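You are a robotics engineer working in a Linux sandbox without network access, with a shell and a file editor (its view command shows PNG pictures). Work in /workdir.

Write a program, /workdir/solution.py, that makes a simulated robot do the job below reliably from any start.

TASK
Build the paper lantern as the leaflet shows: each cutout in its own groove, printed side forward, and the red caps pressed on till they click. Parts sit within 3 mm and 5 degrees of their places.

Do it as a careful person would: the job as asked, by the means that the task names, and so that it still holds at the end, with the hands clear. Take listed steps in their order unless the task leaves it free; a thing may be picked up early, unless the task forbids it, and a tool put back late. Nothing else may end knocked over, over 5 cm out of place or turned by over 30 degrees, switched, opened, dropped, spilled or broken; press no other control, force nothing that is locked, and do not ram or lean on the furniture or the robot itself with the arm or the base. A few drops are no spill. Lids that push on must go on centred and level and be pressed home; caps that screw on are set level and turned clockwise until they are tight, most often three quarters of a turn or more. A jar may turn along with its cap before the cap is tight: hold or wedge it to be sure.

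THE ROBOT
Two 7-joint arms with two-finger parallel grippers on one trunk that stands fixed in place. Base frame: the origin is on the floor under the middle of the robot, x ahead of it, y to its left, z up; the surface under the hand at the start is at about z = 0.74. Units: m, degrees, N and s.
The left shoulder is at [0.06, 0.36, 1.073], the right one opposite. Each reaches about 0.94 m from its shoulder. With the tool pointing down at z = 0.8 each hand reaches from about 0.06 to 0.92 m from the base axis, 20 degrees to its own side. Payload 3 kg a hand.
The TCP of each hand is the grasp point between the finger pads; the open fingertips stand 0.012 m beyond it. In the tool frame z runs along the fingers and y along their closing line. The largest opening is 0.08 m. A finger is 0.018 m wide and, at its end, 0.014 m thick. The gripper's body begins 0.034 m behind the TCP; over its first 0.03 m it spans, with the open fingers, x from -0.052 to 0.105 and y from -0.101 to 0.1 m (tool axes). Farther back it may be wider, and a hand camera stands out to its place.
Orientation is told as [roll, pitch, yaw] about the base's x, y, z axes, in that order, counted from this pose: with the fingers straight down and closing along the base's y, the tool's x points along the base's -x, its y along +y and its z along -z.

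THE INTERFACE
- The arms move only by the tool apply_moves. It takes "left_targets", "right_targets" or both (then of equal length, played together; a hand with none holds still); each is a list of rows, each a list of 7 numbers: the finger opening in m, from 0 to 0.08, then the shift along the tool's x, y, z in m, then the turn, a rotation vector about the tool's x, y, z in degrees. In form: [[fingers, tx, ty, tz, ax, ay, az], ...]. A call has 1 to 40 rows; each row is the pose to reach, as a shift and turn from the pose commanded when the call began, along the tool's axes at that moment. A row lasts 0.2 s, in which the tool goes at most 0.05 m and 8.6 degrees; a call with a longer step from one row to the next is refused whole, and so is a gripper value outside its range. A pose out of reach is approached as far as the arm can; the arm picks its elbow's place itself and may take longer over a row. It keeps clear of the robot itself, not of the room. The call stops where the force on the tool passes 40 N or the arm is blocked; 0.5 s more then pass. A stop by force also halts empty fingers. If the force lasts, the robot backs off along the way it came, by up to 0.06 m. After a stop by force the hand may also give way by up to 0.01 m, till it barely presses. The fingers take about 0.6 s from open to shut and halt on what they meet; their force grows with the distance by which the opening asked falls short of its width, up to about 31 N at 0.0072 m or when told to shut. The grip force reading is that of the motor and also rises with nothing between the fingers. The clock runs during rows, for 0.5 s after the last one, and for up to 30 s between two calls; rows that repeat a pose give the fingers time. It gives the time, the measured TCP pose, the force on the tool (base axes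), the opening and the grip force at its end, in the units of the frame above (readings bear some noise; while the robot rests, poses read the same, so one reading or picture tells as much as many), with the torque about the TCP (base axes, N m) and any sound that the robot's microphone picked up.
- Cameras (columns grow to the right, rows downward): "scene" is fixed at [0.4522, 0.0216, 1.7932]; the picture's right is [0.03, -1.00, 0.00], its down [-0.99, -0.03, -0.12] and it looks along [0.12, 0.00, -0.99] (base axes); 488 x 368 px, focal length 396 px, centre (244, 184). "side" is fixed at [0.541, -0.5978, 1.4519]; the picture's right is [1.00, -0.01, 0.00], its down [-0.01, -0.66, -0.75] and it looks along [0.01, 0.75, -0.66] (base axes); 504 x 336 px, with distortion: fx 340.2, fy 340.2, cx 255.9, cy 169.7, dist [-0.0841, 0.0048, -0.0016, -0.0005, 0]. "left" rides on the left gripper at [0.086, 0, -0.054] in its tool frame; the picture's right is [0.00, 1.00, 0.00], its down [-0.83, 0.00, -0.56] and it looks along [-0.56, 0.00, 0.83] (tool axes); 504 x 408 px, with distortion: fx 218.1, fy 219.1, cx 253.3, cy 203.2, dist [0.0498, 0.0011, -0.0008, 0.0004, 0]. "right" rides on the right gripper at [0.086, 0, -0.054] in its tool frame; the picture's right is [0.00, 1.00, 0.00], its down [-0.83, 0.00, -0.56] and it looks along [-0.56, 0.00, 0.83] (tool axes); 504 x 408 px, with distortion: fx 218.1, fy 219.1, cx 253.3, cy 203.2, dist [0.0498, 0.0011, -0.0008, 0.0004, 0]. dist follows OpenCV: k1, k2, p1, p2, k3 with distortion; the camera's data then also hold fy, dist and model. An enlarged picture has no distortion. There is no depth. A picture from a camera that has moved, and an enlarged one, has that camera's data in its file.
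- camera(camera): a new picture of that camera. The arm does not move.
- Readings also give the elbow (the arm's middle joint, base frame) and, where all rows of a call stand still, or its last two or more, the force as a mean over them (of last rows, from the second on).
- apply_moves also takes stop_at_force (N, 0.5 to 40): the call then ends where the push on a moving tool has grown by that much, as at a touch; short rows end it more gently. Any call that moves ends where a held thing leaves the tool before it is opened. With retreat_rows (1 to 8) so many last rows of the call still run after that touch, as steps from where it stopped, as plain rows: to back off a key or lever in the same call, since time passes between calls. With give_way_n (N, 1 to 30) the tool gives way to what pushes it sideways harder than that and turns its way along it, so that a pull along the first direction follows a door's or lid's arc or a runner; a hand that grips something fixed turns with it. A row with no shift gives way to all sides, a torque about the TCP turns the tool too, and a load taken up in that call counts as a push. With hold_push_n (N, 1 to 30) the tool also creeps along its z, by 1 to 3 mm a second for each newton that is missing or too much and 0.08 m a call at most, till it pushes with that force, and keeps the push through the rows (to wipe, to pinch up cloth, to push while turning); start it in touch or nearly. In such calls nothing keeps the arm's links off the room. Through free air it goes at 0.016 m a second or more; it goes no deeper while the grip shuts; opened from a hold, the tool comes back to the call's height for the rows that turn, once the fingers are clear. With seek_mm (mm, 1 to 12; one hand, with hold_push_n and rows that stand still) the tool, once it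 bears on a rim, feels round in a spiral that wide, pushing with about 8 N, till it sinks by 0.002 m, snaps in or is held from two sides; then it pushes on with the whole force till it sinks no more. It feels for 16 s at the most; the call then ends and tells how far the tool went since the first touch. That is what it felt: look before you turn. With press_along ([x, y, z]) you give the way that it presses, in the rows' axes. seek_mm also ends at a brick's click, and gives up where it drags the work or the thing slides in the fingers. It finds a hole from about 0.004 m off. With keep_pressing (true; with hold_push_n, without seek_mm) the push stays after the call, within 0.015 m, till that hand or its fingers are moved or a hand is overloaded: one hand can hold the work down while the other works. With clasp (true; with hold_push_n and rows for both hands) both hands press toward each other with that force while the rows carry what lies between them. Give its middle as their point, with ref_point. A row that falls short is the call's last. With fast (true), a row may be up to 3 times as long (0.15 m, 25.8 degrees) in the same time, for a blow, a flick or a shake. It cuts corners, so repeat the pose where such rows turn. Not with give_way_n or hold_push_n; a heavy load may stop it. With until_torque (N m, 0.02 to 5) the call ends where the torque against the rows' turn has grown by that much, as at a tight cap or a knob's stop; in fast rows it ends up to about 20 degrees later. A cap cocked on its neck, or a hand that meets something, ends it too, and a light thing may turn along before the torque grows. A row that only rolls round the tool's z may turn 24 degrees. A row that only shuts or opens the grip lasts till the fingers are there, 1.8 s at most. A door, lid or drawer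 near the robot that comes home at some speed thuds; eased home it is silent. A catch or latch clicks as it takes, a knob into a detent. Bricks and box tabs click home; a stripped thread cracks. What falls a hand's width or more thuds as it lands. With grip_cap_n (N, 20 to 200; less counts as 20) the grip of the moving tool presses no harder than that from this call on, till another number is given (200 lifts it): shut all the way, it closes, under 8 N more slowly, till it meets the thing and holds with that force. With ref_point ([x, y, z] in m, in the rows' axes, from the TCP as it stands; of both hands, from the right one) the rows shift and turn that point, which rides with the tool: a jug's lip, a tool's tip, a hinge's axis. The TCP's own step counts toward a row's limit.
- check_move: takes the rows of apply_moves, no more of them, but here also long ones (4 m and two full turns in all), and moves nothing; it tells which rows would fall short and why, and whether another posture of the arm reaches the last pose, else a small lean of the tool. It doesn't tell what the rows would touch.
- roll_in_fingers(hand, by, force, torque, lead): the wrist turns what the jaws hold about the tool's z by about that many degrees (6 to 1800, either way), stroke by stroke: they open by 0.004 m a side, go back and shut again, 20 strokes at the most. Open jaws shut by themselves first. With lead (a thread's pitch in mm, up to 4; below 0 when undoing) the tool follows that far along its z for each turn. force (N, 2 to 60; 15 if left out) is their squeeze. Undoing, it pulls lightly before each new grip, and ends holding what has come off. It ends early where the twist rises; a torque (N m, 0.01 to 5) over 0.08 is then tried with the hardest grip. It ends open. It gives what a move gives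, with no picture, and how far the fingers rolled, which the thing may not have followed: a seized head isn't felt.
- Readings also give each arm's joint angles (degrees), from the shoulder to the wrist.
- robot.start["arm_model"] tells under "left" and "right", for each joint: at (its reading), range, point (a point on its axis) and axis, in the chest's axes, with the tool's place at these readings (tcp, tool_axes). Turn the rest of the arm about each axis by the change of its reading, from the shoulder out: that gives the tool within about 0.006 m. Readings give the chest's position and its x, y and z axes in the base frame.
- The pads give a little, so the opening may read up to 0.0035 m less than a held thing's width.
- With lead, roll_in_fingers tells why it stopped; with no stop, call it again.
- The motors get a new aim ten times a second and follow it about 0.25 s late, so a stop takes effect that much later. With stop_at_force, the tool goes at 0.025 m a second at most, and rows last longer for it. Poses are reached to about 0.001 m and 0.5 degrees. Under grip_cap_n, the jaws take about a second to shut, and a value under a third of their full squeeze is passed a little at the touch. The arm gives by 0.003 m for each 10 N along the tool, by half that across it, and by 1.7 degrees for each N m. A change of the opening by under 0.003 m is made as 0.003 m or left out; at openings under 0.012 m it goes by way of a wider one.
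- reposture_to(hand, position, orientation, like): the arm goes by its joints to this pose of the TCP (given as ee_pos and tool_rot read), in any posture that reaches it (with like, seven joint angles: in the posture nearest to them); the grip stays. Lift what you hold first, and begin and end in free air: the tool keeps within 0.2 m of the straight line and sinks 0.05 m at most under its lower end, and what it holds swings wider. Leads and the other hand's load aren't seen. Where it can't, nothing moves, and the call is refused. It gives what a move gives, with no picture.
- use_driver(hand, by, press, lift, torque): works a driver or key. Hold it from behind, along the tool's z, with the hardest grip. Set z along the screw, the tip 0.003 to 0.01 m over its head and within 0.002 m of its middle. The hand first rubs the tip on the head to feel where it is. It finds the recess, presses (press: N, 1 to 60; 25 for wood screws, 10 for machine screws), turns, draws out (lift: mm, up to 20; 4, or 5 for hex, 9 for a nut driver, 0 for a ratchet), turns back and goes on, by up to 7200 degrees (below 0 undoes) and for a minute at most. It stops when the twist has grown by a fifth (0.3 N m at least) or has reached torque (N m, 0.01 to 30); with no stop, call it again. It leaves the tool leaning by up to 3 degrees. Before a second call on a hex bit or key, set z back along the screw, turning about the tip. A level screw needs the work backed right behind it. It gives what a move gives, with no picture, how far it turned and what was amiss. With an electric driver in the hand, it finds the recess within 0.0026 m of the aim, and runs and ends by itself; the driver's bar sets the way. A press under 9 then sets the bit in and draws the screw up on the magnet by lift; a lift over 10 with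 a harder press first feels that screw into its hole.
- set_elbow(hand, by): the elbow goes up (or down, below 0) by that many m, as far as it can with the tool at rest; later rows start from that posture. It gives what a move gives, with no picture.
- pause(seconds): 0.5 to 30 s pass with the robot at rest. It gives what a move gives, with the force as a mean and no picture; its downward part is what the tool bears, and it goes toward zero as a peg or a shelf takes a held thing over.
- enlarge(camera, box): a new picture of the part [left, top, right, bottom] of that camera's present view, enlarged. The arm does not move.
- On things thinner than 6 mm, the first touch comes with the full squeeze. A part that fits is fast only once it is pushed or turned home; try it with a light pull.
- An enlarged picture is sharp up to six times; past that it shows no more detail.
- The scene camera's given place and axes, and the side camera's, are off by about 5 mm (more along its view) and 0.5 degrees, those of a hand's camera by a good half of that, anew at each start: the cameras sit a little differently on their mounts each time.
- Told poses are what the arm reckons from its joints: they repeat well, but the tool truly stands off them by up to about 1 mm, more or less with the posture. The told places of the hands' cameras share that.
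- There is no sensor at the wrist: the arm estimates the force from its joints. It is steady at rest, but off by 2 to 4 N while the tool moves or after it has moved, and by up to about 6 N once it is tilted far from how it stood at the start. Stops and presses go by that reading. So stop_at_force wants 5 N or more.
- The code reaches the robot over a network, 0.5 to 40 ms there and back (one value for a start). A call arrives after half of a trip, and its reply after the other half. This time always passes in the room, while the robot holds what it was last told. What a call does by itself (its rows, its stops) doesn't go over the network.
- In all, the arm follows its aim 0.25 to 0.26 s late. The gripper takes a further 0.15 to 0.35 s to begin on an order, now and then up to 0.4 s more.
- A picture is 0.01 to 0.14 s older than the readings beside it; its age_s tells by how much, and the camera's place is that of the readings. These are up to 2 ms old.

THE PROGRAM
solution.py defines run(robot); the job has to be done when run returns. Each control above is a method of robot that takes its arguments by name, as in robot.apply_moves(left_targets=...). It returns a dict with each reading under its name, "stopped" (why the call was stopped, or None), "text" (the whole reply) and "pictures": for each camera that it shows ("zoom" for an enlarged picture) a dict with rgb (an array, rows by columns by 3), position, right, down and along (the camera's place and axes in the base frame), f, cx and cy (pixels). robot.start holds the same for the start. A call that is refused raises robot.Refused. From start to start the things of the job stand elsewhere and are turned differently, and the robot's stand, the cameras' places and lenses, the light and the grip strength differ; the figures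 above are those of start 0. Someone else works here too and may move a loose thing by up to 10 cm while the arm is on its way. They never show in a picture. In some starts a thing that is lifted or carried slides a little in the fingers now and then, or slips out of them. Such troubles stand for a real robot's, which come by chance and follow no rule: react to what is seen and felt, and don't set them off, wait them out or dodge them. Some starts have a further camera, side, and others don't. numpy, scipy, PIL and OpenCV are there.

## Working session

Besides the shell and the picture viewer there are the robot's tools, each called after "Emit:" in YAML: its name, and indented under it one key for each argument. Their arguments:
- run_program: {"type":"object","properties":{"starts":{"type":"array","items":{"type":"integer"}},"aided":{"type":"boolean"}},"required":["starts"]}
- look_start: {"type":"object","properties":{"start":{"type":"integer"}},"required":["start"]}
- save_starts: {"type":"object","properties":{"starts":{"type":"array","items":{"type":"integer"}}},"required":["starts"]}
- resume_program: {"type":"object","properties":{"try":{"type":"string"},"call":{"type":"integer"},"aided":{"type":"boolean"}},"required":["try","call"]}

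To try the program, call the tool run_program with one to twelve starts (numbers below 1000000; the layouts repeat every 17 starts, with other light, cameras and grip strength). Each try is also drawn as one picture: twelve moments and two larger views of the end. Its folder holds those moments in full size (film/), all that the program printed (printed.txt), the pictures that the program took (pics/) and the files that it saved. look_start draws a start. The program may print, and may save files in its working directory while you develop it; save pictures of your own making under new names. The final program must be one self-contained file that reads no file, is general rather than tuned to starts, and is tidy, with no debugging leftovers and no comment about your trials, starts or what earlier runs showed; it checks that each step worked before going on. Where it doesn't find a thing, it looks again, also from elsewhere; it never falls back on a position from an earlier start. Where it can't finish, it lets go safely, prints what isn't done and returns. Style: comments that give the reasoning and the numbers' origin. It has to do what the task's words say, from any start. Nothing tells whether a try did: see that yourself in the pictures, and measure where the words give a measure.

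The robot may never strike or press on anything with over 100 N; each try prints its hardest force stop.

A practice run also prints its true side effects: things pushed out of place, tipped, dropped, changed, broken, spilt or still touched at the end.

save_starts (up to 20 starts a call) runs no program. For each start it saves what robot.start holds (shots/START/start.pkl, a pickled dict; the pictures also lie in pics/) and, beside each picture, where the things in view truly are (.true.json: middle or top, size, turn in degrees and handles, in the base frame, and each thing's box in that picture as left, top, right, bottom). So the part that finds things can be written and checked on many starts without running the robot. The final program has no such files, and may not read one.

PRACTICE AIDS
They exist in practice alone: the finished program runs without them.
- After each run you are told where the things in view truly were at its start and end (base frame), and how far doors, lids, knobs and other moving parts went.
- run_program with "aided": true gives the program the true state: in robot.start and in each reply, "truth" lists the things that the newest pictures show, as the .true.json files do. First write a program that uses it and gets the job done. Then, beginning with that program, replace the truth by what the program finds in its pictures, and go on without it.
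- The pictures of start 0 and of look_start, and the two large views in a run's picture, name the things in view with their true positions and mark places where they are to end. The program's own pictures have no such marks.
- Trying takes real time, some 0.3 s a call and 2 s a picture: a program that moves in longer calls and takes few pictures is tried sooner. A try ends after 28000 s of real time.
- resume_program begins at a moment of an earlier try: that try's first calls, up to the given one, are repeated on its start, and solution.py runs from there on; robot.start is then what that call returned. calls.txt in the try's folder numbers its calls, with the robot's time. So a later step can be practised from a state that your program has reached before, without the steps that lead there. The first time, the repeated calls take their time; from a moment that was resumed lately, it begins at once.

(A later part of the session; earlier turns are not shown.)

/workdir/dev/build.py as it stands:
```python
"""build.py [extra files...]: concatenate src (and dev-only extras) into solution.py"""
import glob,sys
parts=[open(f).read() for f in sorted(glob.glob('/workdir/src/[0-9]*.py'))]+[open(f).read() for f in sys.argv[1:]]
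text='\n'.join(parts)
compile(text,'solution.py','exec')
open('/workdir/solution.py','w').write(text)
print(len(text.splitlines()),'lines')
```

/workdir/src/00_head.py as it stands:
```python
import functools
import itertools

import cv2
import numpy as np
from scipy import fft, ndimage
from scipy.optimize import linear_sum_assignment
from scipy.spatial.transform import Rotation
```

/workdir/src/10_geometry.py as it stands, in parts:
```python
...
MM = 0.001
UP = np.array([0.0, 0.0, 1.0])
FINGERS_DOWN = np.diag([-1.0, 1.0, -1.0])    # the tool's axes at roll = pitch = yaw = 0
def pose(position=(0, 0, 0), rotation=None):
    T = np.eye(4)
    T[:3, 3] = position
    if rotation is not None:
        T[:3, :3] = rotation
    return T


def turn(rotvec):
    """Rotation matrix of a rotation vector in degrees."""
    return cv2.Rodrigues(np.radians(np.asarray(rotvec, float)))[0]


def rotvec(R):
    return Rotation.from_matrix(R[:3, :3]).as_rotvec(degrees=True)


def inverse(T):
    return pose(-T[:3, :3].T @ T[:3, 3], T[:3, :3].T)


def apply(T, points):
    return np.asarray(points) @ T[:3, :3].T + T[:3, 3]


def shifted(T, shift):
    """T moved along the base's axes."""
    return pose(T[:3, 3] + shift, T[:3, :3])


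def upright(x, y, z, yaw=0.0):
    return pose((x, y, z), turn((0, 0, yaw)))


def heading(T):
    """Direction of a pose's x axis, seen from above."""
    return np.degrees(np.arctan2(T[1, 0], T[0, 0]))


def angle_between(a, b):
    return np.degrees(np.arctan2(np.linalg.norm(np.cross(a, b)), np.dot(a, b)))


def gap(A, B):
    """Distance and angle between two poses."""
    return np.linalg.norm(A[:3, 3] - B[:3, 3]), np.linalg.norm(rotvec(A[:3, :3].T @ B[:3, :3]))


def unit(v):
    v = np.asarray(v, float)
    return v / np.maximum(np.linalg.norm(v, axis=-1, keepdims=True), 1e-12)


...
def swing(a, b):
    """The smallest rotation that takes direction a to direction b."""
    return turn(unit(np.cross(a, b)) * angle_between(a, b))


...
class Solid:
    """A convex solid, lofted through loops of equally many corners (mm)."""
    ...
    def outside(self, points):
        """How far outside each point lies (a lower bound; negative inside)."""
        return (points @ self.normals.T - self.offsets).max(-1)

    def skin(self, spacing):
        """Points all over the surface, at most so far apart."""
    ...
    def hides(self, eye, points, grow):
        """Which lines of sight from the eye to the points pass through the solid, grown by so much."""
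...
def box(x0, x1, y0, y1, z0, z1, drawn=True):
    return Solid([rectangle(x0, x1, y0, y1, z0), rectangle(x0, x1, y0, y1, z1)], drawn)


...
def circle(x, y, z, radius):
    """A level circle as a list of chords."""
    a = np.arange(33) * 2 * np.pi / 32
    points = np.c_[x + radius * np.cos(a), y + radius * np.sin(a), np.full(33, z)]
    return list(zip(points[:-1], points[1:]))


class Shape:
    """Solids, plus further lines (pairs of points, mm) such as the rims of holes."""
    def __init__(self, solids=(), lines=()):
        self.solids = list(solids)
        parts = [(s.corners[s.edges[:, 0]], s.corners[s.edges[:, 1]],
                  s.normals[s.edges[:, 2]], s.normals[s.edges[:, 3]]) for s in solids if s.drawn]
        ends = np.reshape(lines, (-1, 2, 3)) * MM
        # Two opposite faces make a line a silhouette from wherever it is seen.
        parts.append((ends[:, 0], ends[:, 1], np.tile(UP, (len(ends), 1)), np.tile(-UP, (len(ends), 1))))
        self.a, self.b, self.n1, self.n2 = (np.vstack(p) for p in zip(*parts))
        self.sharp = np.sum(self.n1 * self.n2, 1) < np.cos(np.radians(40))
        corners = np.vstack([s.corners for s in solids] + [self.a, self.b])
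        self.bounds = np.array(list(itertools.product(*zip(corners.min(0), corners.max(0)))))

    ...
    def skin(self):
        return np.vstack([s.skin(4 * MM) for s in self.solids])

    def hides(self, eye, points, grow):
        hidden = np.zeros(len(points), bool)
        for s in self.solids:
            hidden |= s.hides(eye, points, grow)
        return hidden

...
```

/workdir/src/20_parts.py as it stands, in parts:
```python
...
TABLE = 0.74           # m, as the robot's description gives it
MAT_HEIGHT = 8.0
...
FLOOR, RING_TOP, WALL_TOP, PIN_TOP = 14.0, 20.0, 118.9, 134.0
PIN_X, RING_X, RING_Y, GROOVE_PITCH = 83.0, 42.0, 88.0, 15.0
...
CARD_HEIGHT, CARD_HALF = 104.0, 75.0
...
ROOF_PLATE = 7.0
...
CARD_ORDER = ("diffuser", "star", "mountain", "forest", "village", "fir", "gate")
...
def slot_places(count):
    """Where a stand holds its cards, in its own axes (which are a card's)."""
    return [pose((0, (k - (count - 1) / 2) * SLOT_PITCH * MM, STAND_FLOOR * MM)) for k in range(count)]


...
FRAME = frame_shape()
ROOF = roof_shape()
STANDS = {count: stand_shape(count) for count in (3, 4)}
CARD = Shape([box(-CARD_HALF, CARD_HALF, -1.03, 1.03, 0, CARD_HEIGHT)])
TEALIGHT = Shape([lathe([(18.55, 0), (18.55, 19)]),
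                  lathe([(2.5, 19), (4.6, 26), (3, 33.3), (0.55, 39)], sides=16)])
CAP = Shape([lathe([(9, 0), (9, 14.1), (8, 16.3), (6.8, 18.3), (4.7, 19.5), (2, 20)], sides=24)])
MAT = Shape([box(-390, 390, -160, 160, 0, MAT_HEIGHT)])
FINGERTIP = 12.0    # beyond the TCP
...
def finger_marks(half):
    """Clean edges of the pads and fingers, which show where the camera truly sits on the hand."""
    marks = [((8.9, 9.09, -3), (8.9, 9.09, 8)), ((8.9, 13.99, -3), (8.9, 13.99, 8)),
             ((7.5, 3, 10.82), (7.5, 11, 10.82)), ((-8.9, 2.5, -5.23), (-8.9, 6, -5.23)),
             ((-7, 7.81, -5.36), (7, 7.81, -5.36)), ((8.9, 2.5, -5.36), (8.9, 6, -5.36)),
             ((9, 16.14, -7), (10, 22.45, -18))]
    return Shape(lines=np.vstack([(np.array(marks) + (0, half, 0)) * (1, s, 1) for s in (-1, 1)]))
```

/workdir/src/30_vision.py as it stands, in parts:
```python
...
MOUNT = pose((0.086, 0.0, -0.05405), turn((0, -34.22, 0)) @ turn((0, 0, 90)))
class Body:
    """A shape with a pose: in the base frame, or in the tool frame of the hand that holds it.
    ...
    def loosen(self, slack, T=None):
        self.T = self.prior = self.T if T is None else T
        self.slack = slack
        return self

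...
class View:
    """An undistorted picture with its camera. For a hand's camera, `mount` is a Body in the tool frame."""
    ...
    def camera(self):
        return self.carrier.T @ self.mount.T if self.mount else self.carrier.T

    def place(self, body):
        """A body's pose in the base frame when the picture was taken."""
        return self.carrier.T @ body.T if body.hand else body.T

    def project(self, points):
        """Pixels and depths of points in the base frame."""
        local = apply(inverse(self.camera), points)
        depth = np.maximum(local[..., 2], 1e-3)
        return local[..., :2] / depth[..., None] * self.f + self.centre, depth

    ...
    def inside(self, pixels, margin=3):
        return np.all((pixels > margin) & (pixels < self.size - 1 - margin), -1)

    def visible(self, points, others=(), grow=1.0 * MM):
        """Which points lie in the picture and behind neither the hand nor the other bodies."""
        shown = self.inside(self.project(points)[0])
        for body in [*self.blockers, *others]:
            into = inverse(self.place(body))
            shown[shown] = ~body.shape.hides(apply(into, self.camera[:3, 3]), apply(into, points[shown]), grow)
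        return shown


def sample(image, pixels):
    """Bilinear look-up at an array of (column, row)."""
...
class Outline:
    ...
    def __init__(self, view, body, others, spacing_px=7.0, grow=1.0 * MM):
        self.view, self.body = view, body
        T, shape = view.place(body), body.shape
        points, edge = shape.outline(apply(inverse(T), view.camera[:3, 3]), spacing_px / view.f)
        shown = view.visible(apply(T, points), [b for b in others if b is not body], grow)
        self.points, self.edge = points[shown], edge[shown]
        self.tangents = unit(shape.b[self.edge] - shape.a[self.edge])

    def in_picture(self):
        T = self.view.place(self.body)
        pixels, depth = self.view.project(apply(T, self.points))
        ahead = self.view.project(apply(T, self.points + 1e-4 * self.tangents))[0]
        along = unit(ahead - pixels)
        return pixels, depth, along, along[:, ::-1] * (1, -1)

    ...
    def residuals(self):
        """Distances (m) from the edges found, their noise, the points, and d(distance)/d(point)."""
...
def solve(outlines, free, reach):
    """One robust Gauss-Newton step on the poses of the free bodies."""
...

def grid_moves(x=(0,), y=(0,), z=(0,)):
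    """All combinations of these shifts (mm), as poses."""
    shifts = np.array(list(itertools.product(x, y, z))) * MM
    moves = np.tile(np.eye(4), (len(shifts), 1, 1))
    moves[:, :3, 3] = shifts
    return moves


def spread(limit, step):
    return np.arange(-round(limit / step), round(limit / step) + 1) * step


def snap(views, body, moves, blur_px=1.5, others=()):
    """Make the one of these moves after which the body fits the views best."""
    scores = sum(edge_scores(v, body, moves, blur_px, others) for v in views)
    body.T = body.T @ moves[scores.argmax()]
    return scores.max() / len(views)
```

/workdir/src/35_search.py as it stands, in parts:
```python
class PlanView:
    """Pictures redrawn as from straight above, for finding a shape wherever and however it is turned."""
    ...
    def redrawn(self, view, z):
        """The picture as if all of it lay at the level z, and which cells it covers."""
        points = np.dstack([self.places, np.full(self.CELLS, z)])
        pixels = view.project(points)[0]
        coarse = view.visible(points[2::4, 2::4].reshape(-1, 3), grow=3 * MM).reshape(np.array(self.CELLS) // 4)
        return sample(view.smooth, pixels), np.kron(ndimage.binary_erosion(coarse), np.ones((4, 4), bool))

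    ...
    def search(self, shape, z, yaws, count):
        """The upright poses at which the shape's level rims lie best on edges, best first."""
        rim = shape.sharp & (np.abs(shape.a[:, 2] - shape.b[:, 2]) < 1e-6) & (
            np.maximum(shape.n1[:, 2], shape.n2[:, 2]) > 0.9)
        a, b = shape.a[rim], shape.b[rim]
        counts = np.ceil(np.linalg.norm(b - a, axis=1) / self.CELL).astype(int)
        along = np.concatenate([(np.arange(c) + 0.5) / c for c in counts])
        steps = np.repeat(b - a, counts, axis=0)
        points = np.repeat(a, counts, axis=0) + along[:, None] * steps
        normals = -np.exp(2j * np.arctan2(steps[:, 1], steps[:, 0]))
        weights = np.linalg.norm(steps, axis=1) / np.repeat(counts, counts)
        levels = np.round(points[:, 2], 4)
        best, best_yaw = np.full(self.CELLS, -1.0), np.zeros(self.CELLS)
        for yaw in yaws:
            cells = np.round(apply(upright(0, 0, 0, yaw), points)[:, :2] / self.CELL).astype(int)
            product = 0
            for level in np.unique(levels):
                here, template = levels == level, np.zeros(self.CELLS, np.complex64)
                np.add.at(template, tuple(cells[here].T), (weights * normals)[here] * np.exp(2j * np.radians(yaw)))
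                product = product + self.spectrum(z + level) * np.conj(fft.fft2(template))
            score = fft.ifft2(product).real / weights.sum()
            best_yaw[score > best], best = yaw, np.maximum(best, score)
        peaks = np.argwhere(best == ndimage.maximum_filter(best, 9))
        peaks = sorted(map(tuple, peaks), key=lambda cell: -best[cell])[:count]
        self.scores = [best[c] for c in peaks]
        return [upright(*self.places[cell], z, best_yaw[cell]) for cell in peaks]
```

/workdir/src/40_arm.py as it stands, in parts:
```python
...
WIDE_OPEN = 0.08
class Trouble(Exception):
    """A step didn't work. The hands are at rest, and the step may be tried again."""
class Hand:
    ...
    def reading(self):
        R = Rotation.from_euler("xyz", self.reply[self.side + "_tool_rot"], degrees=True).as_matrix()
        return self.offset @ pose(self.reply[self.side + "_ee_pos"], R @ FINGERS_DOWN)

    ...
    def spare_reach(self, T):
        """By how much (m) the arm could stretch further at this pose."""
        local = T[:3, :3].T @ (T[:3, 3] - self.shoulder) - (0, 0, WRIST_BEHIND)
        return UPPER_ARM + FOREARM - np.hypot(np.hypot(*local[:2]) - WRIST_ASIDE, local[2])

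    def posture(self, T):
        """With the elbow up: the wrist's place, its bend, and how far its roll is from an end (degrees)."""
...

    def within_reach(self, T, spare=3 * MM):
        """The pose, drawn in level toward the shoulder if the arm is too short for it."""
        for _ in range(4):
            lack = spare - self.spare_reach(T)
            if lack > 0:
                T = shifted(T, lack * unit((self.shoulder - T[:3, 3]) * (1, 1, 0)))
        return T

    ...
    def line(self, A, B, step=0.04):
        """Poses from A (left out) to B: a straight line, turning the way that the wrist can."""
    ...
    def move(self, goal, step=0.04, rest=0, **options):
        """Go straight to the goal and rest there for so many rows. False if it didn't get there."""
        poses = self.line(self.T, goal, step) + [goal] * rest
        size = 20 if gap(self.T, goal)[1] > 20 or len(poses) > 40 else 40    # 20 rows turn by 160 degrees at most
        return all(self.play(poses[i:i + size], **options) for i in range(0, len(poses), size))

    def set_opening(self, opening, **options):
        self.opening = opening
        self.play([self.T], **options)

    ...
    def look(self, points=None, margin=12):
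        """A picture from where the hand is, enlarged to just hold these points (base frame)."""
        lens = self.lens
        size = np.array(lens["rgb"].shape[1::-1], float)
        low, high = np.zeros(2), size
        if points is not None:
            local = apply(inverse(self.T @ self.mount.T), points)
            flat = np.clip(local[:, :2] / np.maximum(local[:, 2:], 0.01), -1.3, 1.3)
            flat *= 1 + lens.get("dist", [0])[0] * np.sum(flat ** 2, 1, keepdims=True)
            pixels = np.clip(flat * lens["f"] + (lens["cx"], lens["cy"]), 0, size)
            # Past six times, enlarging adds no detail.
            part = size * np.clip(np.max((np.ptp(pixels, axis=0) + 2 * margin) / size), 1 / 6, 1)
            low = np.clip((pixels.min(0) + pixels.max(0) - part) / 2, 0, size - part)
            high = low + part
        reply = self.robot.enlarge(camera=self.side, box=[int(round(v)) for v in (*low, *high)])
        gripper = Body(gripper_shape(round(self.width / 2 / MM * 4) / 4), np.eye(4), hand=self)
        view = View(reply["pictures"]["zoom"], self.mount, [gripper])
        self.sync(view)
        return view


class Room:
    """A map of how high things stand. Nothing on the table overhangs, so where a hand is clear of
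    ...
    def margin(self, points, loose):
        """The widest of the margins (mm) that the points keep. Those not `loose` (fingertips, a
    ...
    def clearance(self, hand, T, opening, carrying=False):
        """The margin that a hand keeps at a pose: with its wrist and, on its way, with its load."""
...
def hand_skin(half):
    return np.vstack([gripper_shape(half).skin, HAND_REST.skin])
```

```bash
cd /workdir; python - <<'E'
import re
p='src/30_vision.py'; s=open(p).read()
s=s.replace('''    def visible(self, points, others=(), grow=1.0 * MM):
        """Which points lie in the picture and behind neither the hand nor the other bodies."""
        shown = self.inside(self.project(points)[0])
        for body in [*self.blockers, *others]:
''','''    def visible(self, points, others=(), grow=1.0 * MM, own=None):
        """Which points (of the body `own`) lie in the picture, behind neither the hand nor other bodies."""
        shown = self.inside(self.project(points)[0])
        for body in dict.fromkeys(b for b in [*self.blockers, *others] if b is not own):
''')
s=s.replace("view.visible(apply(T, points), [b for b in others if b is not body], grow)","view.visible(apply(T, points), others, grow, body)")
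a=s.index('def grid_moves'); b=s.index('def spread')
s=s[:a]+'''def grid_moves(x=(0,), y=(0,), z=(0,), about_x=(0,), about_y=(0,), about_z=(0,), pivot=(0, 0, 0)):
    """All combinations of these shifts (mm) and turns (degrees, about the pivot), as poses."""
    grid = np.array(list(itertools.product(x, y, z, about_x, about_y, about_z)), float)
    moves = np.tile(np.eye(4), (len(grid), 1, 1))
    moves[:, :3, :3] = Rotation.from_rotvec(grid[:, 3:], degrees=True).as_matrix()
    moves[:, :3, 3] = grid[:, :3] * MM + pivot - moves[:, :3, :3] @ np.asarray(pivot, float)
    return moves


'''+s[b:]
open(p,'w').write(s)

p='src/10_geometry.py'; s=open(p).read()
s=s.replace('''        self.solids = list(solids)
''','''        self.solids, self.lines = list(solids), np.reshape(lines, (-1, 2, 3))
''').replace("ends = np.reshape(lines, (-1, 2, 3)) * MM","ends = self.lines * MM")
s+='''

def joined(pieces):
    """One shape made of several, each given as (shape, pose)."""
    return Shape([Solid(apply(T, s.loops) / MM, s.drawn) for shape, T in pieces for s in shape.solids],
                 np.vstack([apply(T, shape.lines * MM) / MM for shape, T in pieces]))
'''
open(p,'w').write(s)

p='src/35_search.py'; s=open(p).read()
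s=s.replace("        self.scores = [best[c] for c in peaks]\n","")
open(p,'w').write(s)

p='src/40_arm.py'; s=open(p).read()
s=s.replace('''    def within_reach(self, T, spare=3 * MM):''','''    def strain(self, T):
        """A cost that grows as the arm nears full stretch, the end of its roll or a straight wrist."""
        spare = self.spare_reach(T) / MM
        if spare < 1.5:
            return np.inf
        _, bend, roll = self.posture(T)
        if roll < 4 or bend < 12:
            return np.inf
        return 0.2 * max(0, 20 - spare) + 0.1 * max(0, 30 - roll) + 0.1 * max(0, 30 - bend) + (165 - roll) / 200

    def within_reach(self, T, spare=1 * MM):''')
s=s.replace('''        poses = self.line(self.T, goal, step) + [goal] * rest
''','''        poses = [self.within_reach(T) for T in self.line(self.T, goal, step) + [goal] * rest]
''')
s=s.replace("view = View(reply[\"pictures\"][\"zoom\"], self.mount, [gripper])","view = View(reply[\"pictures\"][\"zoom\"], self.mount, [gripper] + [self.held] * bool(self.held))")
open(p,'w').write(s)
E
cat > src/45_kinds.py <<'E'

# ----------------------------------------------------------------------------------------------
# How each kind of part is held
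# ----------------------------------------------------------------------------------------------

def tool_at(x, z, spin, lean):
    """The tool's pose in a part's axes. It leans about its closing line; above 0 lifts the camera."""
    return pose((x * MM, 0, z * MM), turn((0, 0, spin)) @ FINGERS_DOWN @ turn((0, lean, 0)))


def tip_depth(lean):
    """How far (mm) the lowest corner of a fingertip, which is 18 wide, lies under the TCP."""
    return FINGERTIP * np.cos(np.radians(lean)) + 9 * abs(np.sin(np.radians(lean)))


def spins(step):
    return [(upright(0, 0, 0, a), 0.0) for a in range(0, 360, step)]


@dataclasses.dataclass(eq=False)
class Kind:
    shape: Shape
    width: float        # mm between the pads
    room: float         # mm more than that are opened to take it
    grips: list         # (tool's pose in the part's axes, cost)
    turns: list         # (pose, cost): how else the part may be thought to stand when it is taken
    entry: float        # mm above its seat at which it meets the frame
    slack: tuple        # how far a close look may correct its pose (see Body)


def card_grips():
    """By the top bar, the TCP 3 mm under the edge. The camera lies in the card's plane and sees
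    its lower corner only from beyond its end, so the hand goes toward one end."""
    grips = []
    for side, offset, lean in itertools.product((0, 180), (15, 25, 35, 45, 55, 0, -15, -30, -45), spread(24, 8)):
        G = upright(0, 0, 0, side) @ tool_at(-offset, CARD_HEIGHT - 15 + tip_depth(lean), 0, lean)
        blind = abs((G @ MOUNT)[0, 3]) < (CARD_HALF + 15) * MM
        grips.append((G, 0.08 * abs(offset - 15) + 0.15 * abs(lean) + 12 * blind))
    return grips


# A card can rock by 3.7 degrees in its stand's slot. Taking it rocked gains 5 mm of reach a degree.
ROCKED = [(pose(rotation=turn((a, 0, 0))), 0.8 * abs(a)) for a in (0, -1.5, 1.5, -3, 3)]
CARDS = Kind(CARD, 2.06, 20, card_grips(), ROCKED, WALL_TOP - FLOOR, (2, 2, 1, 1.5, 0.5, 1))
# The fingertips stay 2.5 mm above a ring's rim, 2 mm above the roof's plate, 2.5 mm above a cap's foot.
TEALIGHTS = Kind(TEALIGHT, 37.1, 14, [(tool_at(0, 8.5 + tip_depth(a), 0, a), 0.1 * abs(a)) for a in spread(32, 8)],
                 spins(10), RING_TOP - FLOOR, (2, 2, 2, 5, 5, 0.01))
ROOFS = Kind(ROOF, 26, 16, [(tool_at(0, 9 + tip_depth(a), spin, a), 0.2 * abs(a) + 3 * abs(np.cos(np.radians(spin))))
                            for a in spread(16, 8) for spin in range(0, 180, 15)],
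             spins(180), PIN_TOP - WALL_TOP, (2, 2, 2, 2, 2, 2))
CAPS = Kind(CAP, 18, 12, [(tool_at(0, 2.5 + tip_depth(a), 0, a), 0.3 * abs(a)) for a in spread(24, 6)],
            spins(10), PIN_TOP - WALL_TOP - ROOF_PLATE, (2, 2, 1, 1, 1, 0.01))


class Part(Body):
    """A thing to be built in. `seat` is its pose in the frame's axes once it is."""

    def __init__(self, kind, T, name):
        super().__init__(kind.shape, T, kind.slack, name=name)
        self.kind, self.seat, self.stand = kind, None, None

E
cat > src/50_bench.py <<'E'

# ----------------------------------------------------------------------------------------------
# What stands where, and moving the hands safely above it
# ----------------------------------------------------------------------------------------------

ON_MAT = TABLE + MAT_HEIGHT * MM
SAFE_HEIGHT = ON_MAT + (WALL_TOP + 30 + 15) * MM    # 15 mm over the finished lantern's knob
TOUCH = 8.0    # N; the force reading drifts by up to 6


def eye_pose(eye, yaw, pitch=0.0):
    """The tool's pose that puts its camera at `eye`; at pitch 0 that looks 34 degrees ahead of straight down."""
    R = turn((0, 0, yaw)) @ turn((0, pitch, 0)) @ FINGERS_DOWN
    return pose(eye - R @ MOUNT[:3, 3], R)


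class Bench:
    def __init__(self, robot):
        self.hands = self.left, self.right = [Hand(robot, side) for side in ("left", "right")]
        self.mat = self.frame = self.keep_out = None
        self.stands, self.parts = [], []

    def bodies(self, *without):
        """All that is known to stand on the table."""
        known = [self.mat, self.keep_out, self.frame, *self.stands, *self.parts]
        return [b for b in known if b and not b.hand and b not in without]

    def room(self, *without):
        return Room(self.bodies(*without), TABLE)

    def riders(self, body):
        """The parts that sit in the frame, or in a stand."""
        return [p for p in self.parts if not p.hand and (p.stand is body or body is self.frame and p.seat is not None)]

    def raised(self, hand, T):
        """The pose, lifted till the hand and its load pass over everything."""
        points = hand_skin(round(WIDE_OPEN / 2 / MM))
        if hand.held:
            points = np.vstack([points, apply(hand.held.T, hand.held.shape.bounds)])
        return shifted(T, UP * max(0.0, SAFE_HEIGHT - apply(T, points)[:, 2].min()))

    def rise(self, hand):
        top = self.raised(hand, hand.T)
        if gap(hand.T, top)[0] > 2 * MM and not hand.move(top, step=0.025) and hand.reply["stopped"]:
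            raise Trouble(f"the {hand.side} hand was stopped on its way up")

    def travel(self, hand, goal, alone=True):
        """Up, and over to above the goal. The other hand first gets out of the way."""
        if alone:
            self.park(self.left if hand is self.right else self.right)
        self.rise(hand)
        if not hand.move(self.raised(hand, goal), rest=2) and hand.reply["stopped"]:
            raise Trouble(f"the {hand.side} hand was stopped on its way")

    def park(self, hand):
        """High up in front of its own shoulder."""
        home = pose(hand.shoulder + (0.27, 0.03 * hand.sign, 0.03), FINGERS_DOWN)
        if gap(hand.T, home)[0] > 0.02:
            self.travel(hand, home, alone=False)

    def look_at(self, body, slant=20, yaws=range(-80, 81, 20), hands=None, distance=0.28):
        """A close picture of a body, `slant` degrees off straight down, from where it shows best."""
        corners = apply(body.T, body.shape.bounds)
        samples = apply(body.T, body.shape.skin[::max(1, len(body.shape.skin) // 40)]) + 2 * MM * UP
        options = []
        for hand, yaw in itertools.product(hands or [h for h in self.hands if not h.held], yaws):
            eye = corners.mean(0) + turn((0, 0, yaw)) @ turn((0, -slant, 0)) @ UP * distance
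            T = hand.within_reach(self.raised(hand, eye_pose(eye, yaw)), 5 * MM)
            seen_from = (T @ MOUNT)[:3, 3]
            hidden = np.zeros(len(samples), bool)
            for other in self.bodies(body, self.mat, *self.riders(body)):
                into = inverse(other.T)
                hidden |= other.shape.hides(apply(into, seen_from), apply(into, samples), 2 * MM)
            cost = hand.strain(T) + 30 * hidden.mean() + 100 * np.linalg.norm(seen_from - eye)
            options.append((cost + 3 * gap(hand.T, T)[0], hand, T))
        cost, hand, T = min(options, key=lambda option: option[0])
        if cost == np.inf:
            raise Trouble(f"no camera gets a view of the {body.name}")
        self.travel(hand, T)
        return hand.look(corners, margin=14)

    def refit(self, views, body, reach=0.0, slack=None):
        """Correct a standing body's pose from pictures, searching `reach` mm around; True if it is there."""
        before, others = body.T, self.bodies(body)
        riders = [(p, inverse(before) @ p.T) for p in self.riders(body)]
        if reach:
            shifts = spread(reach, 2)
            long = np.abs(body.shape.bounds[:, :2]).max() > 0.05
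            snap(views[-1:], body, grid_moves(shifts, shifts, about_z=spread(3 * long, 1.5)), 2.0, others)
        fit(views, [body.loosen(slack or body.slack)], others, (3, 1.5, 0.8, 0.5))
        found = body.support > 0.65 and body.seen >= 12
        if not found:
            body.T = before
        for part, relative in riders:
            part.T = body.T @ relative
        return found

E
cat > src/55_finder.py <<'E'

# ----------------------------------------------------------------------------------------------
# Finding the things
# ----------------------------------------------------------------------------------------------

FLAT = (4, 4, 1.5, 0.4, 0.4, 2)    # slack of a thing that stands level
# Shares of red and green in each card's colour.
CARD_COLOURS = {"diffuser": (0.36, 0.34), "star": (0.52, 0.39), "mountain": (0.19, 0.34), "forest": (0.14, 0.46),
                "village": (0.69, 0.19), "fir": (0.24, 0.48), "gate": (0.50, 0.34)}
# Camera places (hand, x, y) that cover the arms' reach; the later ones look behind tall things.
STATIONS = (("right", 0.58, -0.33), ("left", 0.58, 0.36), ("right", 0.55, -0.05), ("left", 0.62, 0.10),
            ("right", 0.66, -0.45), ("left", 0.66, 0.50), ("right", 0.40, -0.20), ("left", 0.40, 0.25))


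class Finder:
    def __init__(self, bench):
        self.bench = bench

    def overviews(self):
        """Views from high above: from three stations first, then from one more each time."""
        views = []
        for side, x, y in STATIONS:
            hand = getattr(self.bench, side)
            self.bench.travel(hand, eye_pose(np.array([x, y, TABLE + 0.45]), 0, 17))
            views.append(hand.look())
            if len(views) >= 3:
                yield views

    def survey(self):
        """Find all that isn't known, looking from further stations while something is missing."""
        bench = self.bench
        for views in self.overviews():
            if not bench.frame:
                self.find_frame(PlanView(views))
                if not bench.frame:
                    continue
                self.calibrate()
            plan = PlanView(views)
            if not bench.mat:
                self.find_mat(plan)
            self.find_stands(plan)
            self.find_loose(plan)
            if not self.missing():
                return
        raise Trouble("not found: " + ", ".join(self.missing()))

    def missing(self):
        names = [b.name for b in self.bench.parts] + [b.name for b in (self.bench.frame, self.bench.mat) if b]
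        wanted = ("frame", "mat", "roof", "tealight", "tealight", "cap", "cap", *CARD_ORDER)
        return list((collections.Counter(wanted) - collections.Counter(names)).elements())

    def find_frame(self, plan):
        for T in plan.search(FRAME, ON_MAT, range(0, 360, 4), 3):
            frame = Body(FRAME, T, (6, 6, 5, 1, 1, 3), name="frame")    # wide: the cameras aren't checked yet
            if self.bench.refit([self.bench.look_at(frame, distance=0.32)], frame, 14):
                self.bench.frame = frame
                return

    def calibrate(self):
        """Find how the cameras truly sit on the hands: so that the frame stands in one place
        from whichever side it is seen, and the fingers where they are."""
        bench, frame = self.bench, self.bench.frame
        views, outlines = [], []
        marks = Body(finger_marks(WIDE_OPEN / 2 / MM), np.eye(4), hand=True)
        for hand in sorted(bench.hands, key=lambda h: gap(h.T, frame.T)[0]):
            for middle in (0, -75, 75):
                toward = frame.T[:3, 3] - hand.shoulder
                yaw = np.degrees(np.arctan2(toward[1], toward[0])) + middle
                views.append(bench.look_at(frame, 25, [yaw - 10, yaw, yaw + 10], [hand], 0.30))
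                twin = Body(FRAME, frame.T)
                snap(views[-1:], twin, grid_moves(spread(16, 2), spread(16, 2), about_z=spread(1.5, 1.5)), 2.0)
                outlines += fit(views[-1:], [twin.loosen((6, 6, 5, 1, 1, 3))], reaches=(3, 1.5, 0.8))
                outlines[-1].body = frame
            views.append(hand.look(apply(hand.T, marks.shape.bounds)))
            views[-1].blockers = []
        free = [hand.mount for hand in bench.hands] + [v.carrier.loosen((0.3,) * 3 + (0.05,) * 3) for v in views]
        frame.loosen((9, 9, 1.5, 0.3, 0.3, 3), upright(*frame.T[:2, 3], ON_MAT, heading(frame.T)))
        for reach in (30, 15, 8, 4, 2):
            solve(outlines, [frame, *free], reach * MM)
        fit(views, [frame, marks], reaches=(3, 2, 1, 0.5), also_free=free)
        frame.loosen(FLAT)

    def find_mat(self, plan):
        bench = self.bench
        mat = Body(MAT, plan.search(MAT, TABLE, np.arange(0, 180, 1.5), 1)[0], (8, 8, 1, 0.1, 0.1, 2), name="mat")
        fit(plan.views, [mat], bench.bodies(), (6, 3, 2))
        if mat.support > 0.5:
            # The leaflet stands 25 mm behind the mat and leans back by 20 degrees. Keep out of all that strip.
            away = upright(*mat.T[:3, 3], heading(mat.T) + 180 * (mat.T[0, 1] < 0))
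            steps = [box(-500, 500, 180 + 0.36 * z, 400, 0, z + 10, False) for z in range(0, 260, 10)]
            bench.mat, bench.keep_out = mat, Body(Shape(steps), away)

    def find_stands(self, plan):
        bench = self.bench
        if len(bench.stands) == 2:
            return
        loaded = {n: joined([(STANDS[n], np.eye(4))] + [(CARD, T) for T in slot_places(n)]) for n in STANDS}
        tried = [s.T for s in bench.stands]
        for T in plan.search(loaded[3], ON_MAT, range(0, 180, 3), 40):
            if len(bench.stands) == 2 or len(tried) == 5:
                break
            if any(gap(T, other)[0] < 0.12 for other in tried) or not self.is_free(T):
                continue
            tried.append(T)
            T = T @ upright(0, 0, 0, 180 * (T[0, 1] < 0))    # its y away from the robot
            view = bench.look_at(Body(loaded[4], T, name="stand"), 38, [heading(T) + 90])
            for count in (4, 3):    # three slots would fit a part of four
                if self.read_stand(view, Body(loaded[count], T), count):
                    break
        if len(bench.stands) == 2:
            cards = [p for p in bench.parts if p.kind is CARDS]
            distances = np.linalg.norm([[c.colour - CARD_COLOURS[n] for n in CARD_ORDER] for c in cards], axis=2)
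            for i, j in zip(*linear_sum_assignment(distances ** 2)):
                cards[i].name = CARD_ORDER[j]

    def read_stand(self, view, whole, count):
        """Fit a stand and its cards, and note each card's colour and printed side."""
        bench = self.bench
        for _ in range(2):
            snap([view], whole, grid_moves(spread(8, 2), spread(64, 2), about_z=spread(1.5, 1.5)), 2.5, bench.bodies())
        stand = Body(STANDS[count], whole.T, FLAT, name="stand")
        cards = [Part(CARDS, whole.T @ T, "card") for T in slot_places(count)]
        for card in cards:
            snap([view], card, grid_moves(about_x=spread(6, 0.5)), 1.5, [stand, *cards])
            card.loosen((3, 1.5, 1, 3, 0.3, 1)).stand = stand
        fit([view], [stand, *cards], bench.bodies(), (3, 2, 1, 0.5))
        if min(b.support for b in [stand, *cards]) < 0.7:
            return False
        x, z = np.meshgrid(np.arange(-70, 70, 0.3), np.arange(CARD_HEIGHT - 7.5, CARD_HEIGHT - 1.5, 0.3))
        for card in cards:
            bar = sample(view.smooth, view.project(apply(card.T, np.dstack([x, 0 * x - 1, z]) * MM))[0])
            colour, light = np.median(bar, (0, 1)), bar.mean(2)
            card.colour = colour[:2] / colour.sum()
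            # The print's snow stands out of the top bar by 14 % or more, the grain of a blank face by 3 %.
            if np.percentile(light - ndimage.median_filter(light, 15), 99.5) < 0.06 * light.mean():
                card.T = card.T @ upright(0, 0, 0, 180)
            card.loosen(CARDS.slack)
        bench.stands.append(stand)
        bench.parts += cards
        return True

    def is_free(self, T):
        """Whether no known thing, bar the mat, stands at this place."""
        return self.bench.room().margin(np.array([[*T[:2, 3], ON_MAT + 3 * MM]]), False) > 0

    def floor_under(self, T):
        on_mat = self.bench.mat and MAT.solids[0].outside(apply(inverse(self.bench.mat.T), [*T[:2, 3], TABLE + MM])) < 0
        return ON_MAT if on_mat else TABLE

    def red_spots(self, plan):
        """Places of red spots of a cap's size, the reddest first."""
        spots = []
        for view in plan.views:
            image, covered = plan.redrawn(view, ON_MAT + 8 * MM)
            r, g, b = np.moveaxis(image, -1, 0)
            redness = (r - 2 * g + b) / (r + 10) * (r > b) * covered    # 0.7 for a cap, about 0 for wood
            count, _, stats, centres = cv2.connectedComponentsWithStats((redness > 0.3).astype(np.uint8))
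            for area, centre in zip(stats[1:, cv2.CC_STAT_AREA] * (plan.CELL / MM) ** 2, centres[1:, ::-1]):
                top = np.r_[plan.CORNER + centre * plan.CELL, ON_MAT + 8 * MM]
                if 60 < area < 700 and view.visible(top[None], self.bench.bodies(self.bench.mat))[0]:
                    spots.append((abs(area - 330), upright(*top)))
        return [T for _, T in sorted(spots, key=lambda spot: spot[0])]

    def find_loose(self, plan):
        """The roof, tealights and caps. Each candidate has to bear a close look."""
        bench = self.bench
        for kind, name in ((ROOFS, "roof"), (TEALIGHTS, "tealight"), (CAPS, "cap")):
            if name not in self.missing():
                continue
            if kind is CAPS:
                places = self.red_spots(plan)
            else:
                places = plan.search(kind.shape, ON_MAT - 3 * MM, range(0, 180, 4) if kind is ROOFS else [0], 12)
            tried = []
            for T in places:
                if name not in self.missing() or len(tried) == 4:
                    break
                if self.is_free(T) and all(gap(T, other)[0] > 0.015 for other in tried):
                    tried.append(T)
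                    part = Part(kind, upright(*T[:2, 3], self.floor_under(T), heading(T)), name)
                    if self.examine(part):
                        bench.parts.append(part)

    def examine(self, part):
        """Look closely at a loose part from two sides. It may lie aslant on the mat's edge."""
        bench = self.bench
        slack = {ROOFS: (4, 4, 4, 4, 4, 2), TEALIGHTS: (4, 4, 4, 15, 15, 0.01), CAPS: (4, 4, 4, 3, 3, 0.01)}[part.kind]
        first = bench.look_at(part, 20, distance=0.24)
        if part.kind is not CAPS:
            tilts = spread(4, 2) if part.kind is ROOFS else spread(24, 8)
            snap([first], part, grid_moves(spread(10, 2), spread(10, 2), about_x=tilts, about_y=tilts), 2.5, bench.bodies())
        if not bench.refit([first], part, 10, slack):
            return False
        yaw = heading(first.carrier.T @ pose(rotation=FINGERS_DOWN))
        second = bench.look_at(part, 25, [yaw + a for a in (-120, -90, -60, 60, 90, 120)], distance=0.24)
        fit([first, second], [part.loosen(slack)], bench.bodies(), (5, 4))
        found = bench.refit([first, second], part, 0, slack)
        part.loosen(part.kind.slack)
        return found

E
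cat > src/60_builder.py <<'E'

# ----------------------------------------------------------------------------------------------
# Building
# ----------------------------------------------------------------------------------------------

Plan = collections.namedtuple("Plan", "cost part hand grasp seat")    # grasp: in the part's axes
CROWDING = {0: np.inf, 2: 8.0, 4: 4.0, 8: 1.0, 14: 0.0}    # cost of each margin (mm)


def in_frame(x, y, z, yaws):
    return [upright(x * MM, y * MM, z * MM, yaw) for yaw in yaws]


class Builder:
    def __init__(self, robot):
        self.bench = Bench(robot)
        self.finder = Finder(self.bench)

    # -- Choosing the hand and the grip

    def letting_go(self, kind, held):
        """How far above its seat a part is let go. The fingers don't fit between the cards, so a
        card slides the last bit of its groove, from where the fingertips are 1.5 mm above them."""
        if kind is not CARDS:
            return 0.0
        tips = apply(inverse(held), np.array([[-9, 0, FINGERTIP], [9, 0, FINGERTIP]]) * MM)
        return (CARD_HEIGHT + 1.5) * MM - tips[:, 2].min()

    def cheapest(self, hand, options, room, opening, limit=np.inf):
        """Of (cost, tool's pose, choice), the best (cost, choice) with strain and crowding added."""
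        best = (limit, None)
        for cost, T, choice in sorted(((c + hand.strain(T), T, x) for c, T, x in options), key=lambda o: o[0]):
            if cost >= best[0]:
                break
            cost += CROWDING[room.clearance(hand, T, opening)]
            if cost < best[0]:
                best = (cost, choice)
        return best if best[1] is not None else (np.inf, None)

    def best_seat(self, hand, kind, held, seats, room, limit=np.inf):
        options = []
        for seat in seats:
            T = self.bench.frame.T @ seat @ inverse(held)
            cost = hand.strain(shifted(T, UP * (kind.entry + 14) * MM))
            options.append((cost, shifted(T, UP * self.letting_go(kind, held)), seat))
        return self.cheapest(hand, options, room, (kind.width + 9) * MM, limit)

    def plan(self, parts, seats):
        """The easiest way to bring one of these parts to one of these seats."""
        best = Plan(np.inf, None, None, None, None)
        for part in parts:
            kind, room = part.kind, self.bench.room(part)
            for (grip, cost), hand in itertools.product(sorted(kind.grips, key=lambda g: g[1]), self.bench.hands):
                cost += 1.0 * gap(hand.T, part.T)[0]
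                if cost >= best.cost:
                    continue
                options = [(c, part.T @ turned @ grip, turned @ grip) for turned, c in kind.turns]
                taking, grasp = self.cheapest(hand, options, room, (kind.width + kind.room) * MM, best.cost - cost)
                if grasp is not None:
                    setting, seat = self.best_seat(hand, kind, inverse(grip), seats, room, best.cost - cost - taking)
                    if seat is not None:
                        best = Plan(cost + taking + setting, part, hand, grasp, seat)
        if best.part is None:
            raise Trouble(f"neither hand can bring the {parts[0].name} to its place")
        return best

    # -- Taking a part

    def take(self, plan):
        bench, part, hand, kind = self.bench, plan.part, plan.hand, plan.part.kind
        corners = apply(part.T, part.shape.bounds)
        bench.rise(hand)
        hand.opening = (kind.width + kind.room) * MM
        bench.travel(hand, shifted(part.T @ plan.grasp, UP * 0.09))
        views = [hand.look(corners)]
        if not bench.refit(views, part):
            raise Trouble(f"the {part.name} isn't where it was")
        # 40 mm up, the fingertips are still above the part.
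        if not hand.move(shifted(part.T @ plan.grasp, UP * 0.04), rest=2, stop_at_force=TOUCH):
            raise Trouble(f"something is in the way above the {part.name}")
        views.append(hand.look(corners))
        if not bench.refit(views, part):
            raise Trouble(f"the {part.name} isn't where it was")
        grasp = part.T @ plan.grasp
        if not (hand.move(shifted(grasp, UP * 0.025)) and hand.move(grasp, rest=2, stop_at_force=TOUCH)):
            raise Trouble(f"something is in the way at the {part.name}")
        hand.set_opening(0.0)
        # The pads give by up to 3.5 mm. On nothing they read 0.2 to 0.9 mm.
        if not kind.width - 4 < hand.width / MM < kind.width + 1.5:
            hand.set_opening((kind.width + kind.room) * MM)
            raise Trouble(f"the fingers missed the {part.name}")
        held = inverse(hand.reading()) @ part.T
        # The pads turn the part upright between them and bring it to the middle.
        axis = held[:3, 1] if kind is CARDS else held[:3, 2]
        squared = (0, np.sign(axis[1]), 0) if kind is CARDS else axis * (1, 0, 1)
        held = pose(rotation=swing(axis, unit(squared))) @ held
        part.T, part.hand, part.stand, hand.held = shifted(held, (0, -held[1, 3], 0)), hand, None, part
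        bench.rise(hand)

    # -- Setting it in

    def sight(self, hand, seat, reach=0.0):
        """Measure the frame and the held part in the same pictures, so that the camera's errors cancel."""
        bench, part, frame = self.bench, hand.held, self.bench.frame
        load = apply(hand.T @ part.T, part.shape.bounds)
        views = [hand.look(np.vstack([load, apply(frame.T, FRAME.bounds)]))]
        if part.kind is CARDS:
            end = np.sign((inverse(part.T) @ MOUNT)[0, 3])
            near = np.array([[end * CARD_HALF, 0, 0], [end * CARD_HALF, 0, CARD_HEIGHT]]) * MM
            views.append(hand.look(apply(hand.T @ part.T, near), 25))
        else:
            views.append(hand.look(np.vstack([load, apply(frame.T @ seat, part.shape.bounds)]), 25))
        if not bench.refit(views, frame, reach, FLAT):
            raise Trouble("the frame isn't where it was")
        slack = {CARDS: (2, 0.5, 2, 0.7, 2, 0.5), ROOFS: (2, 2, 2, 2, 2, 2)}.get(part.kind, (1.5, 1.5, 1.5, 2, 2, 0.01))
        fit(views, [part.loosen(slack)], [], (2, 1, 0.5, 0.4))
        if part.support < 0.5:
            raise Trouble(f"the {part.name} doesn't sit in the fingers as it did")

    def set_in(self, hand, seats):
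        bench, part, kind = self.bench, hand.held, hand.held.kind
        seat = self.best_seat(hand, kind, part.T, seats, bench.room())[1]
        if seat is None:
            raise Trouble(f"the {hand.side} hand can't bring the {part.name} to its place")

        def above(height):
            return bench.frame.T @ pose((0, 0, height)) @ seat @ inverse(part.T)

        hover = (kind.entry + 6) * MM
        bench.travel(hand, above(hover))
        self.sight(hand, seat)
        for _ in range(4):
            if not hand.move(above(hover), rest=2, stop_at_force=TOUCH):
                raise Trouble(f"something is in the way above the {part.name}'s place")
            self.sight(hand, seat)
            if gap(hand.T @ part.T, above(hover) @ part.T)[0] < 1.0 * MM:
                break
        hand.move(above(hover), rest=1)
        end = self.letting_go(kind, part.T)
        force = 25 if kind is CAPS else TOUCH
        hand.move(above(end - (3 * MM if kind is not CARDS else 0)), step=0.005, stop_at_force=force)
        short = (inverse(bench.frame.T @ seat) @ hand.reading() @ part.T)[2, 3] - end
        if short > 2.5 * MM and kind is not CAPS:
            hand.move(above(hover))
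            raise Trouble(f"the {part.name} caught {short / MM:.0f} mm short of its seat")
        hand.set_opening(max(kind.width + 9, 14) * MM)
        hand.held = part.hand = None
        part.seat, part.T = seat, bench.frame.T @ seat
        hand.move(shifted(hand.T, UP * 0.04), rest=2)
        view = hand.look(apply(part.T, part.shape.bounds), 25)
        bench.refit([view], bench.frame, 0, FLAT)
        bench.refit([view], part, 0, kind.slack)

    def install(self, name, seats):
        parts = [p for p in self.bench.parts if p.name == name and p.seat is None]
        taken = [p.seat for p in self.bench.parts if p.name == name and p.seat is not None]
        seats = [s for s in seats if all(gap(s, other)[0] > 0.01 for other in taken)]
        plan = self.plan(parts, seats)
        self.take(plan)
        self.set_in(plan.hand, seats)

    def build(self):
        self.finder.survey()
        around = range(0, 360, 10)
        for _ in range(2):
            self.install("tealight", [T for s in (-1, 1) for T in in_frame(s * RING_X, RING_Y, FLOOR, around)])
        for i, name in enumerate(CARD_ORDER):
            self.install(name, in_frame(0, (3 - i) * GROOVE_PITCH, FLOOR, (0, 180) if name == "diffuser" else (0,)))
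        self.install("roof", in_frame(0, 0, WALL_TOP, (0, 180)))
        for _ in range(2):
            self.install("cap", [T for s in (-1, 1) for T in in_frame(s * PIN_X, 0, WALL_TOP + ROOF_PLATE, around)])
        for hand in self.bench.hands:
            self.bench.park(hand)


def run(robot):
    try:
        Builder(robot).build()
    except Trouble as trouble:
        print("Not done:", trouble)
E
sed -i 's/^import functools/import collections\nimport dataclasses\nimport functools/' src/00_head.py
cat > dev/hook.py <<'E'

# ---- development only: log, record and draw ----
import pickle as _pk, time as _tm, os as _os, traceback as _tb, sys as _sys
_LOG = open(_os.environ.get('HOOKLOG', 'log.txt'), 'w'); _REC = []; _VIEWS = []; _ST = {'t': 0.0, 'n': 0, 'truth': {}}
def _log(*a): print(f"{_ST['n']:3d} {_ST['t']:5.1f}", *a, file=_LOG, flush=True)
def _v(x, n=1): return '[' + ' '.join(f'{v:.{n}f}' for v in np.ravel(x)) + ']'
def _p6(T): return _v(T[:3, 3] * 1000) + _v(rotvec(T))
class _Spy:
    def __init__(s, robot): s.r = robot; s.start = robot.start; s.Refused = robot.Refused; _REC.append(('start', None, s.pack(robot.start)))
    def pack(s, o):
        o = dict(o)
        if 'pictures' in o: o['pictures'] = {k: {**p, 'rgb': cv2.imencode('.png', np.ascontiguousarray(p['rgb']))[1]} for k, p in o['pictures'].items()}
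        return o
    def __getattr__(s, name):
        def call(**kw):
            o = getattr(s.r, name)(**kw); _ST['n'] += 1; _ST['t'] = o.get('time_s', _ST['t'])
            if not _os.environ.get('HOOKLOG'): _REC.append((name, kw, s.pack(o)))
            if name not in ('enlarge', 'camera'):
                side = 'left' if 'left_targets' in kw or kw.get('hand') == 'left' else 'right'
                extra = {k: v for k, v in kw.items() if 'targets' not in k}
                words = [l for l in o['text'].splitlines() if not l.startswith(('left_', 'right_', 'chest', 'time_s'))]
                rows = kw.get(side + '_targets', [[0] * 7])
                _log('   ', name[:5], side[0], len(rows), _v(np.array(rows[-1][:4]) * 1000), extra or '', '->', _v(np.array(o[side + '_ee_pos']) * 1000), 'F', _v(o[side + '_force']), 'w %.1f g %.0f' % (o[side + '_width'] * 1000, o[side + '_grasp_force']), ' | '.join(words)[:300])
            return o
        return call
_View_init = View.__init__
def _vi(self, *a, **k):
    _View_init(self, *a, **k); self.number = _ST['n']
View.__init__ = _vi
_fit = fit
def fit(views, bodies, others=(), reaches=(4, 2, 1, 0.5), also_free=()):
    before = [b.T for b in bodies]
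    O = _fit(views, bodies, others, reaches, also_free)
    for b, T in zip(bodies, before):
        _log('  fit', [v.number for v in views], b.name, '%.2f/%d' % (b.support, b.seen), 'moved', _p6(inverse(T) @ b.T), 'at', _v(b.T[:3, 3] * 1000), '%.1f tilt %.1f' % (heading(b.T), angle_between(b.T[:3, 2], -UP if b.hand else UP)))
    if _os.environ.get('HOOKDRAW'):
        for v in views:
            im = getattr(v, 'drawn', {}); v.drawn = im
            for b in bodies: im[b.name] = [(o.in_picture()[0], (np.abs(o.residuals()[0]) < 2.5 * o.residuals()[1]) & (o.quality > .15)) for o in O if o.view is v and o.body is b]
            pic = cv2.resize(np.ascontiguousarray(v.rgb), None, fx=2, fy=2, interpolation=cv2.INTER_CUBIC)
            for lst in im.values():
                for px, ok in lst:
                    for p, k in zip(px, ok): cv2.circle(pic, tuple(int(c) for c in ((p + .5) * 2 - .5) * 16), 20, (0, 255, 0) if k else (255, 0, 255), -1, cv2.LINE_AA, 4)
            cv2.imwrite('%s/%03d.jpg' % (_os.environ['HOOKDRAW'], v.number), pic[..., ::-1])
    return O
def _wrap(cls, name, show=None):
    f = getattr(cls, name)
    def g(self, *a, **k):
        if not show: _log(name, *[getattr(x, 'name', getattr(x, 'side', x if isinstance(x, str) else '')) for x in a])
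        t = _tm.process_time(); r = f(self, *a, **k)
        if show: _log(name, show(self, r, *a), 'cpu %.1f' % (_tm.process_time() - t))
        return r
    setattr(cls, name, g)
_wrap(Builder, 'plan', lambda s, p, *a: f"{p.part.name} {p.hand.side} cost {p.cost:.1f} grasp {_v(p.grasp[:3, 3] * 1000)} lean {angle_between(p.grasp[:3, 2], -UP):.0f} seat {_v(p.seat[:3, 3] * 1000)} {heading(p.seat):.0f}")
_wrap(Finder, 'calibrate', lambda s, r: ' '.join(_p6(inverse(MOUNT) @ h.mount.T) for h in s.bench.hands))
for _c, _n in ((Builder, 'take'), (Builder, 'set_in'), (Finder, 'survey'), (Finder, 'examine')):
    _wrap(_c, _n)
_Trouble_init = Trouble.__init__
def _ti(self, *a):
    _log('TROUBLE', *a); _Trouble_init(self, *a)
Trouble.__init__ = _ti
_run = run
def run(robot):
    try:
        _run(_Spy(robot))
    except BaseException:
        _log(_tb.format_exc()); raise
    finally:
        _log('end cpu %.0f' % _tm.process_time())
        if not _os.environ.get('HOOKLOG'): _pk.dump(_REC, open('rec.pkl', 'wb'))
E
cat > dev/replay.py <<'E'
"""replay.py RUN: run the present source on a recorded try; log in v/log.txt, overlays in v/o/"""
import sys,os,glob,pickle,shutil,cv2
shutil.rmtree('/workdir/v/o',ignore_errors=True); os.makedirs('/workdir/v/o')
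os.environ['HOOKLOG']='/workdir/v/log.txt'; os.environ['HOOKDRAW']='/workdir/v/o'
for f in sorted(glob.glob('/workdir/src/[0-9]*.py'))+['/workdir/dev/hook.py']: exec(compile(open(f).read(),f,'exec'))
def unpack(o):
    if 'pictures' in o: o=dict(o,pictures={k:{**p,'rgb':cv2.imdecode(p['rgb'],1)} for k,p in o['pictures'].items()})
    return o
class End(BaseException): pass
class Fake:
    class Refused(Exception): pass
    def __init__(s,rec,stop): s.rec=rec; s.i=0; s.start=unpack(rec[0][2]); s.stop=stop
    def __getattr__(s,name):
        def call(**kw):
            s.i+=1
            if s.i>=len(s.rec) or s.i>s.stop or s.rec[s.i][0]!=name: print('replay ends at',s.i,name); raise End
            return unpack(s.rec[s.i][2])
        return call
if __name__=='__main__':
    try: run(Fake(pickle.load(open(glob.glob('/workdir/runs/'+sys.argv[1]+'/rec.pkl')[0],'rb')),int(sys.argv[2]) if sys.argv[2:] else 1e9))
    except End: pass
E
python dev/build.py dev/hook.py; time python -c "import solution"
```

```text
1401 lines
real	0m1.380s
user	0m0.852s
sys	0m0.264s
```

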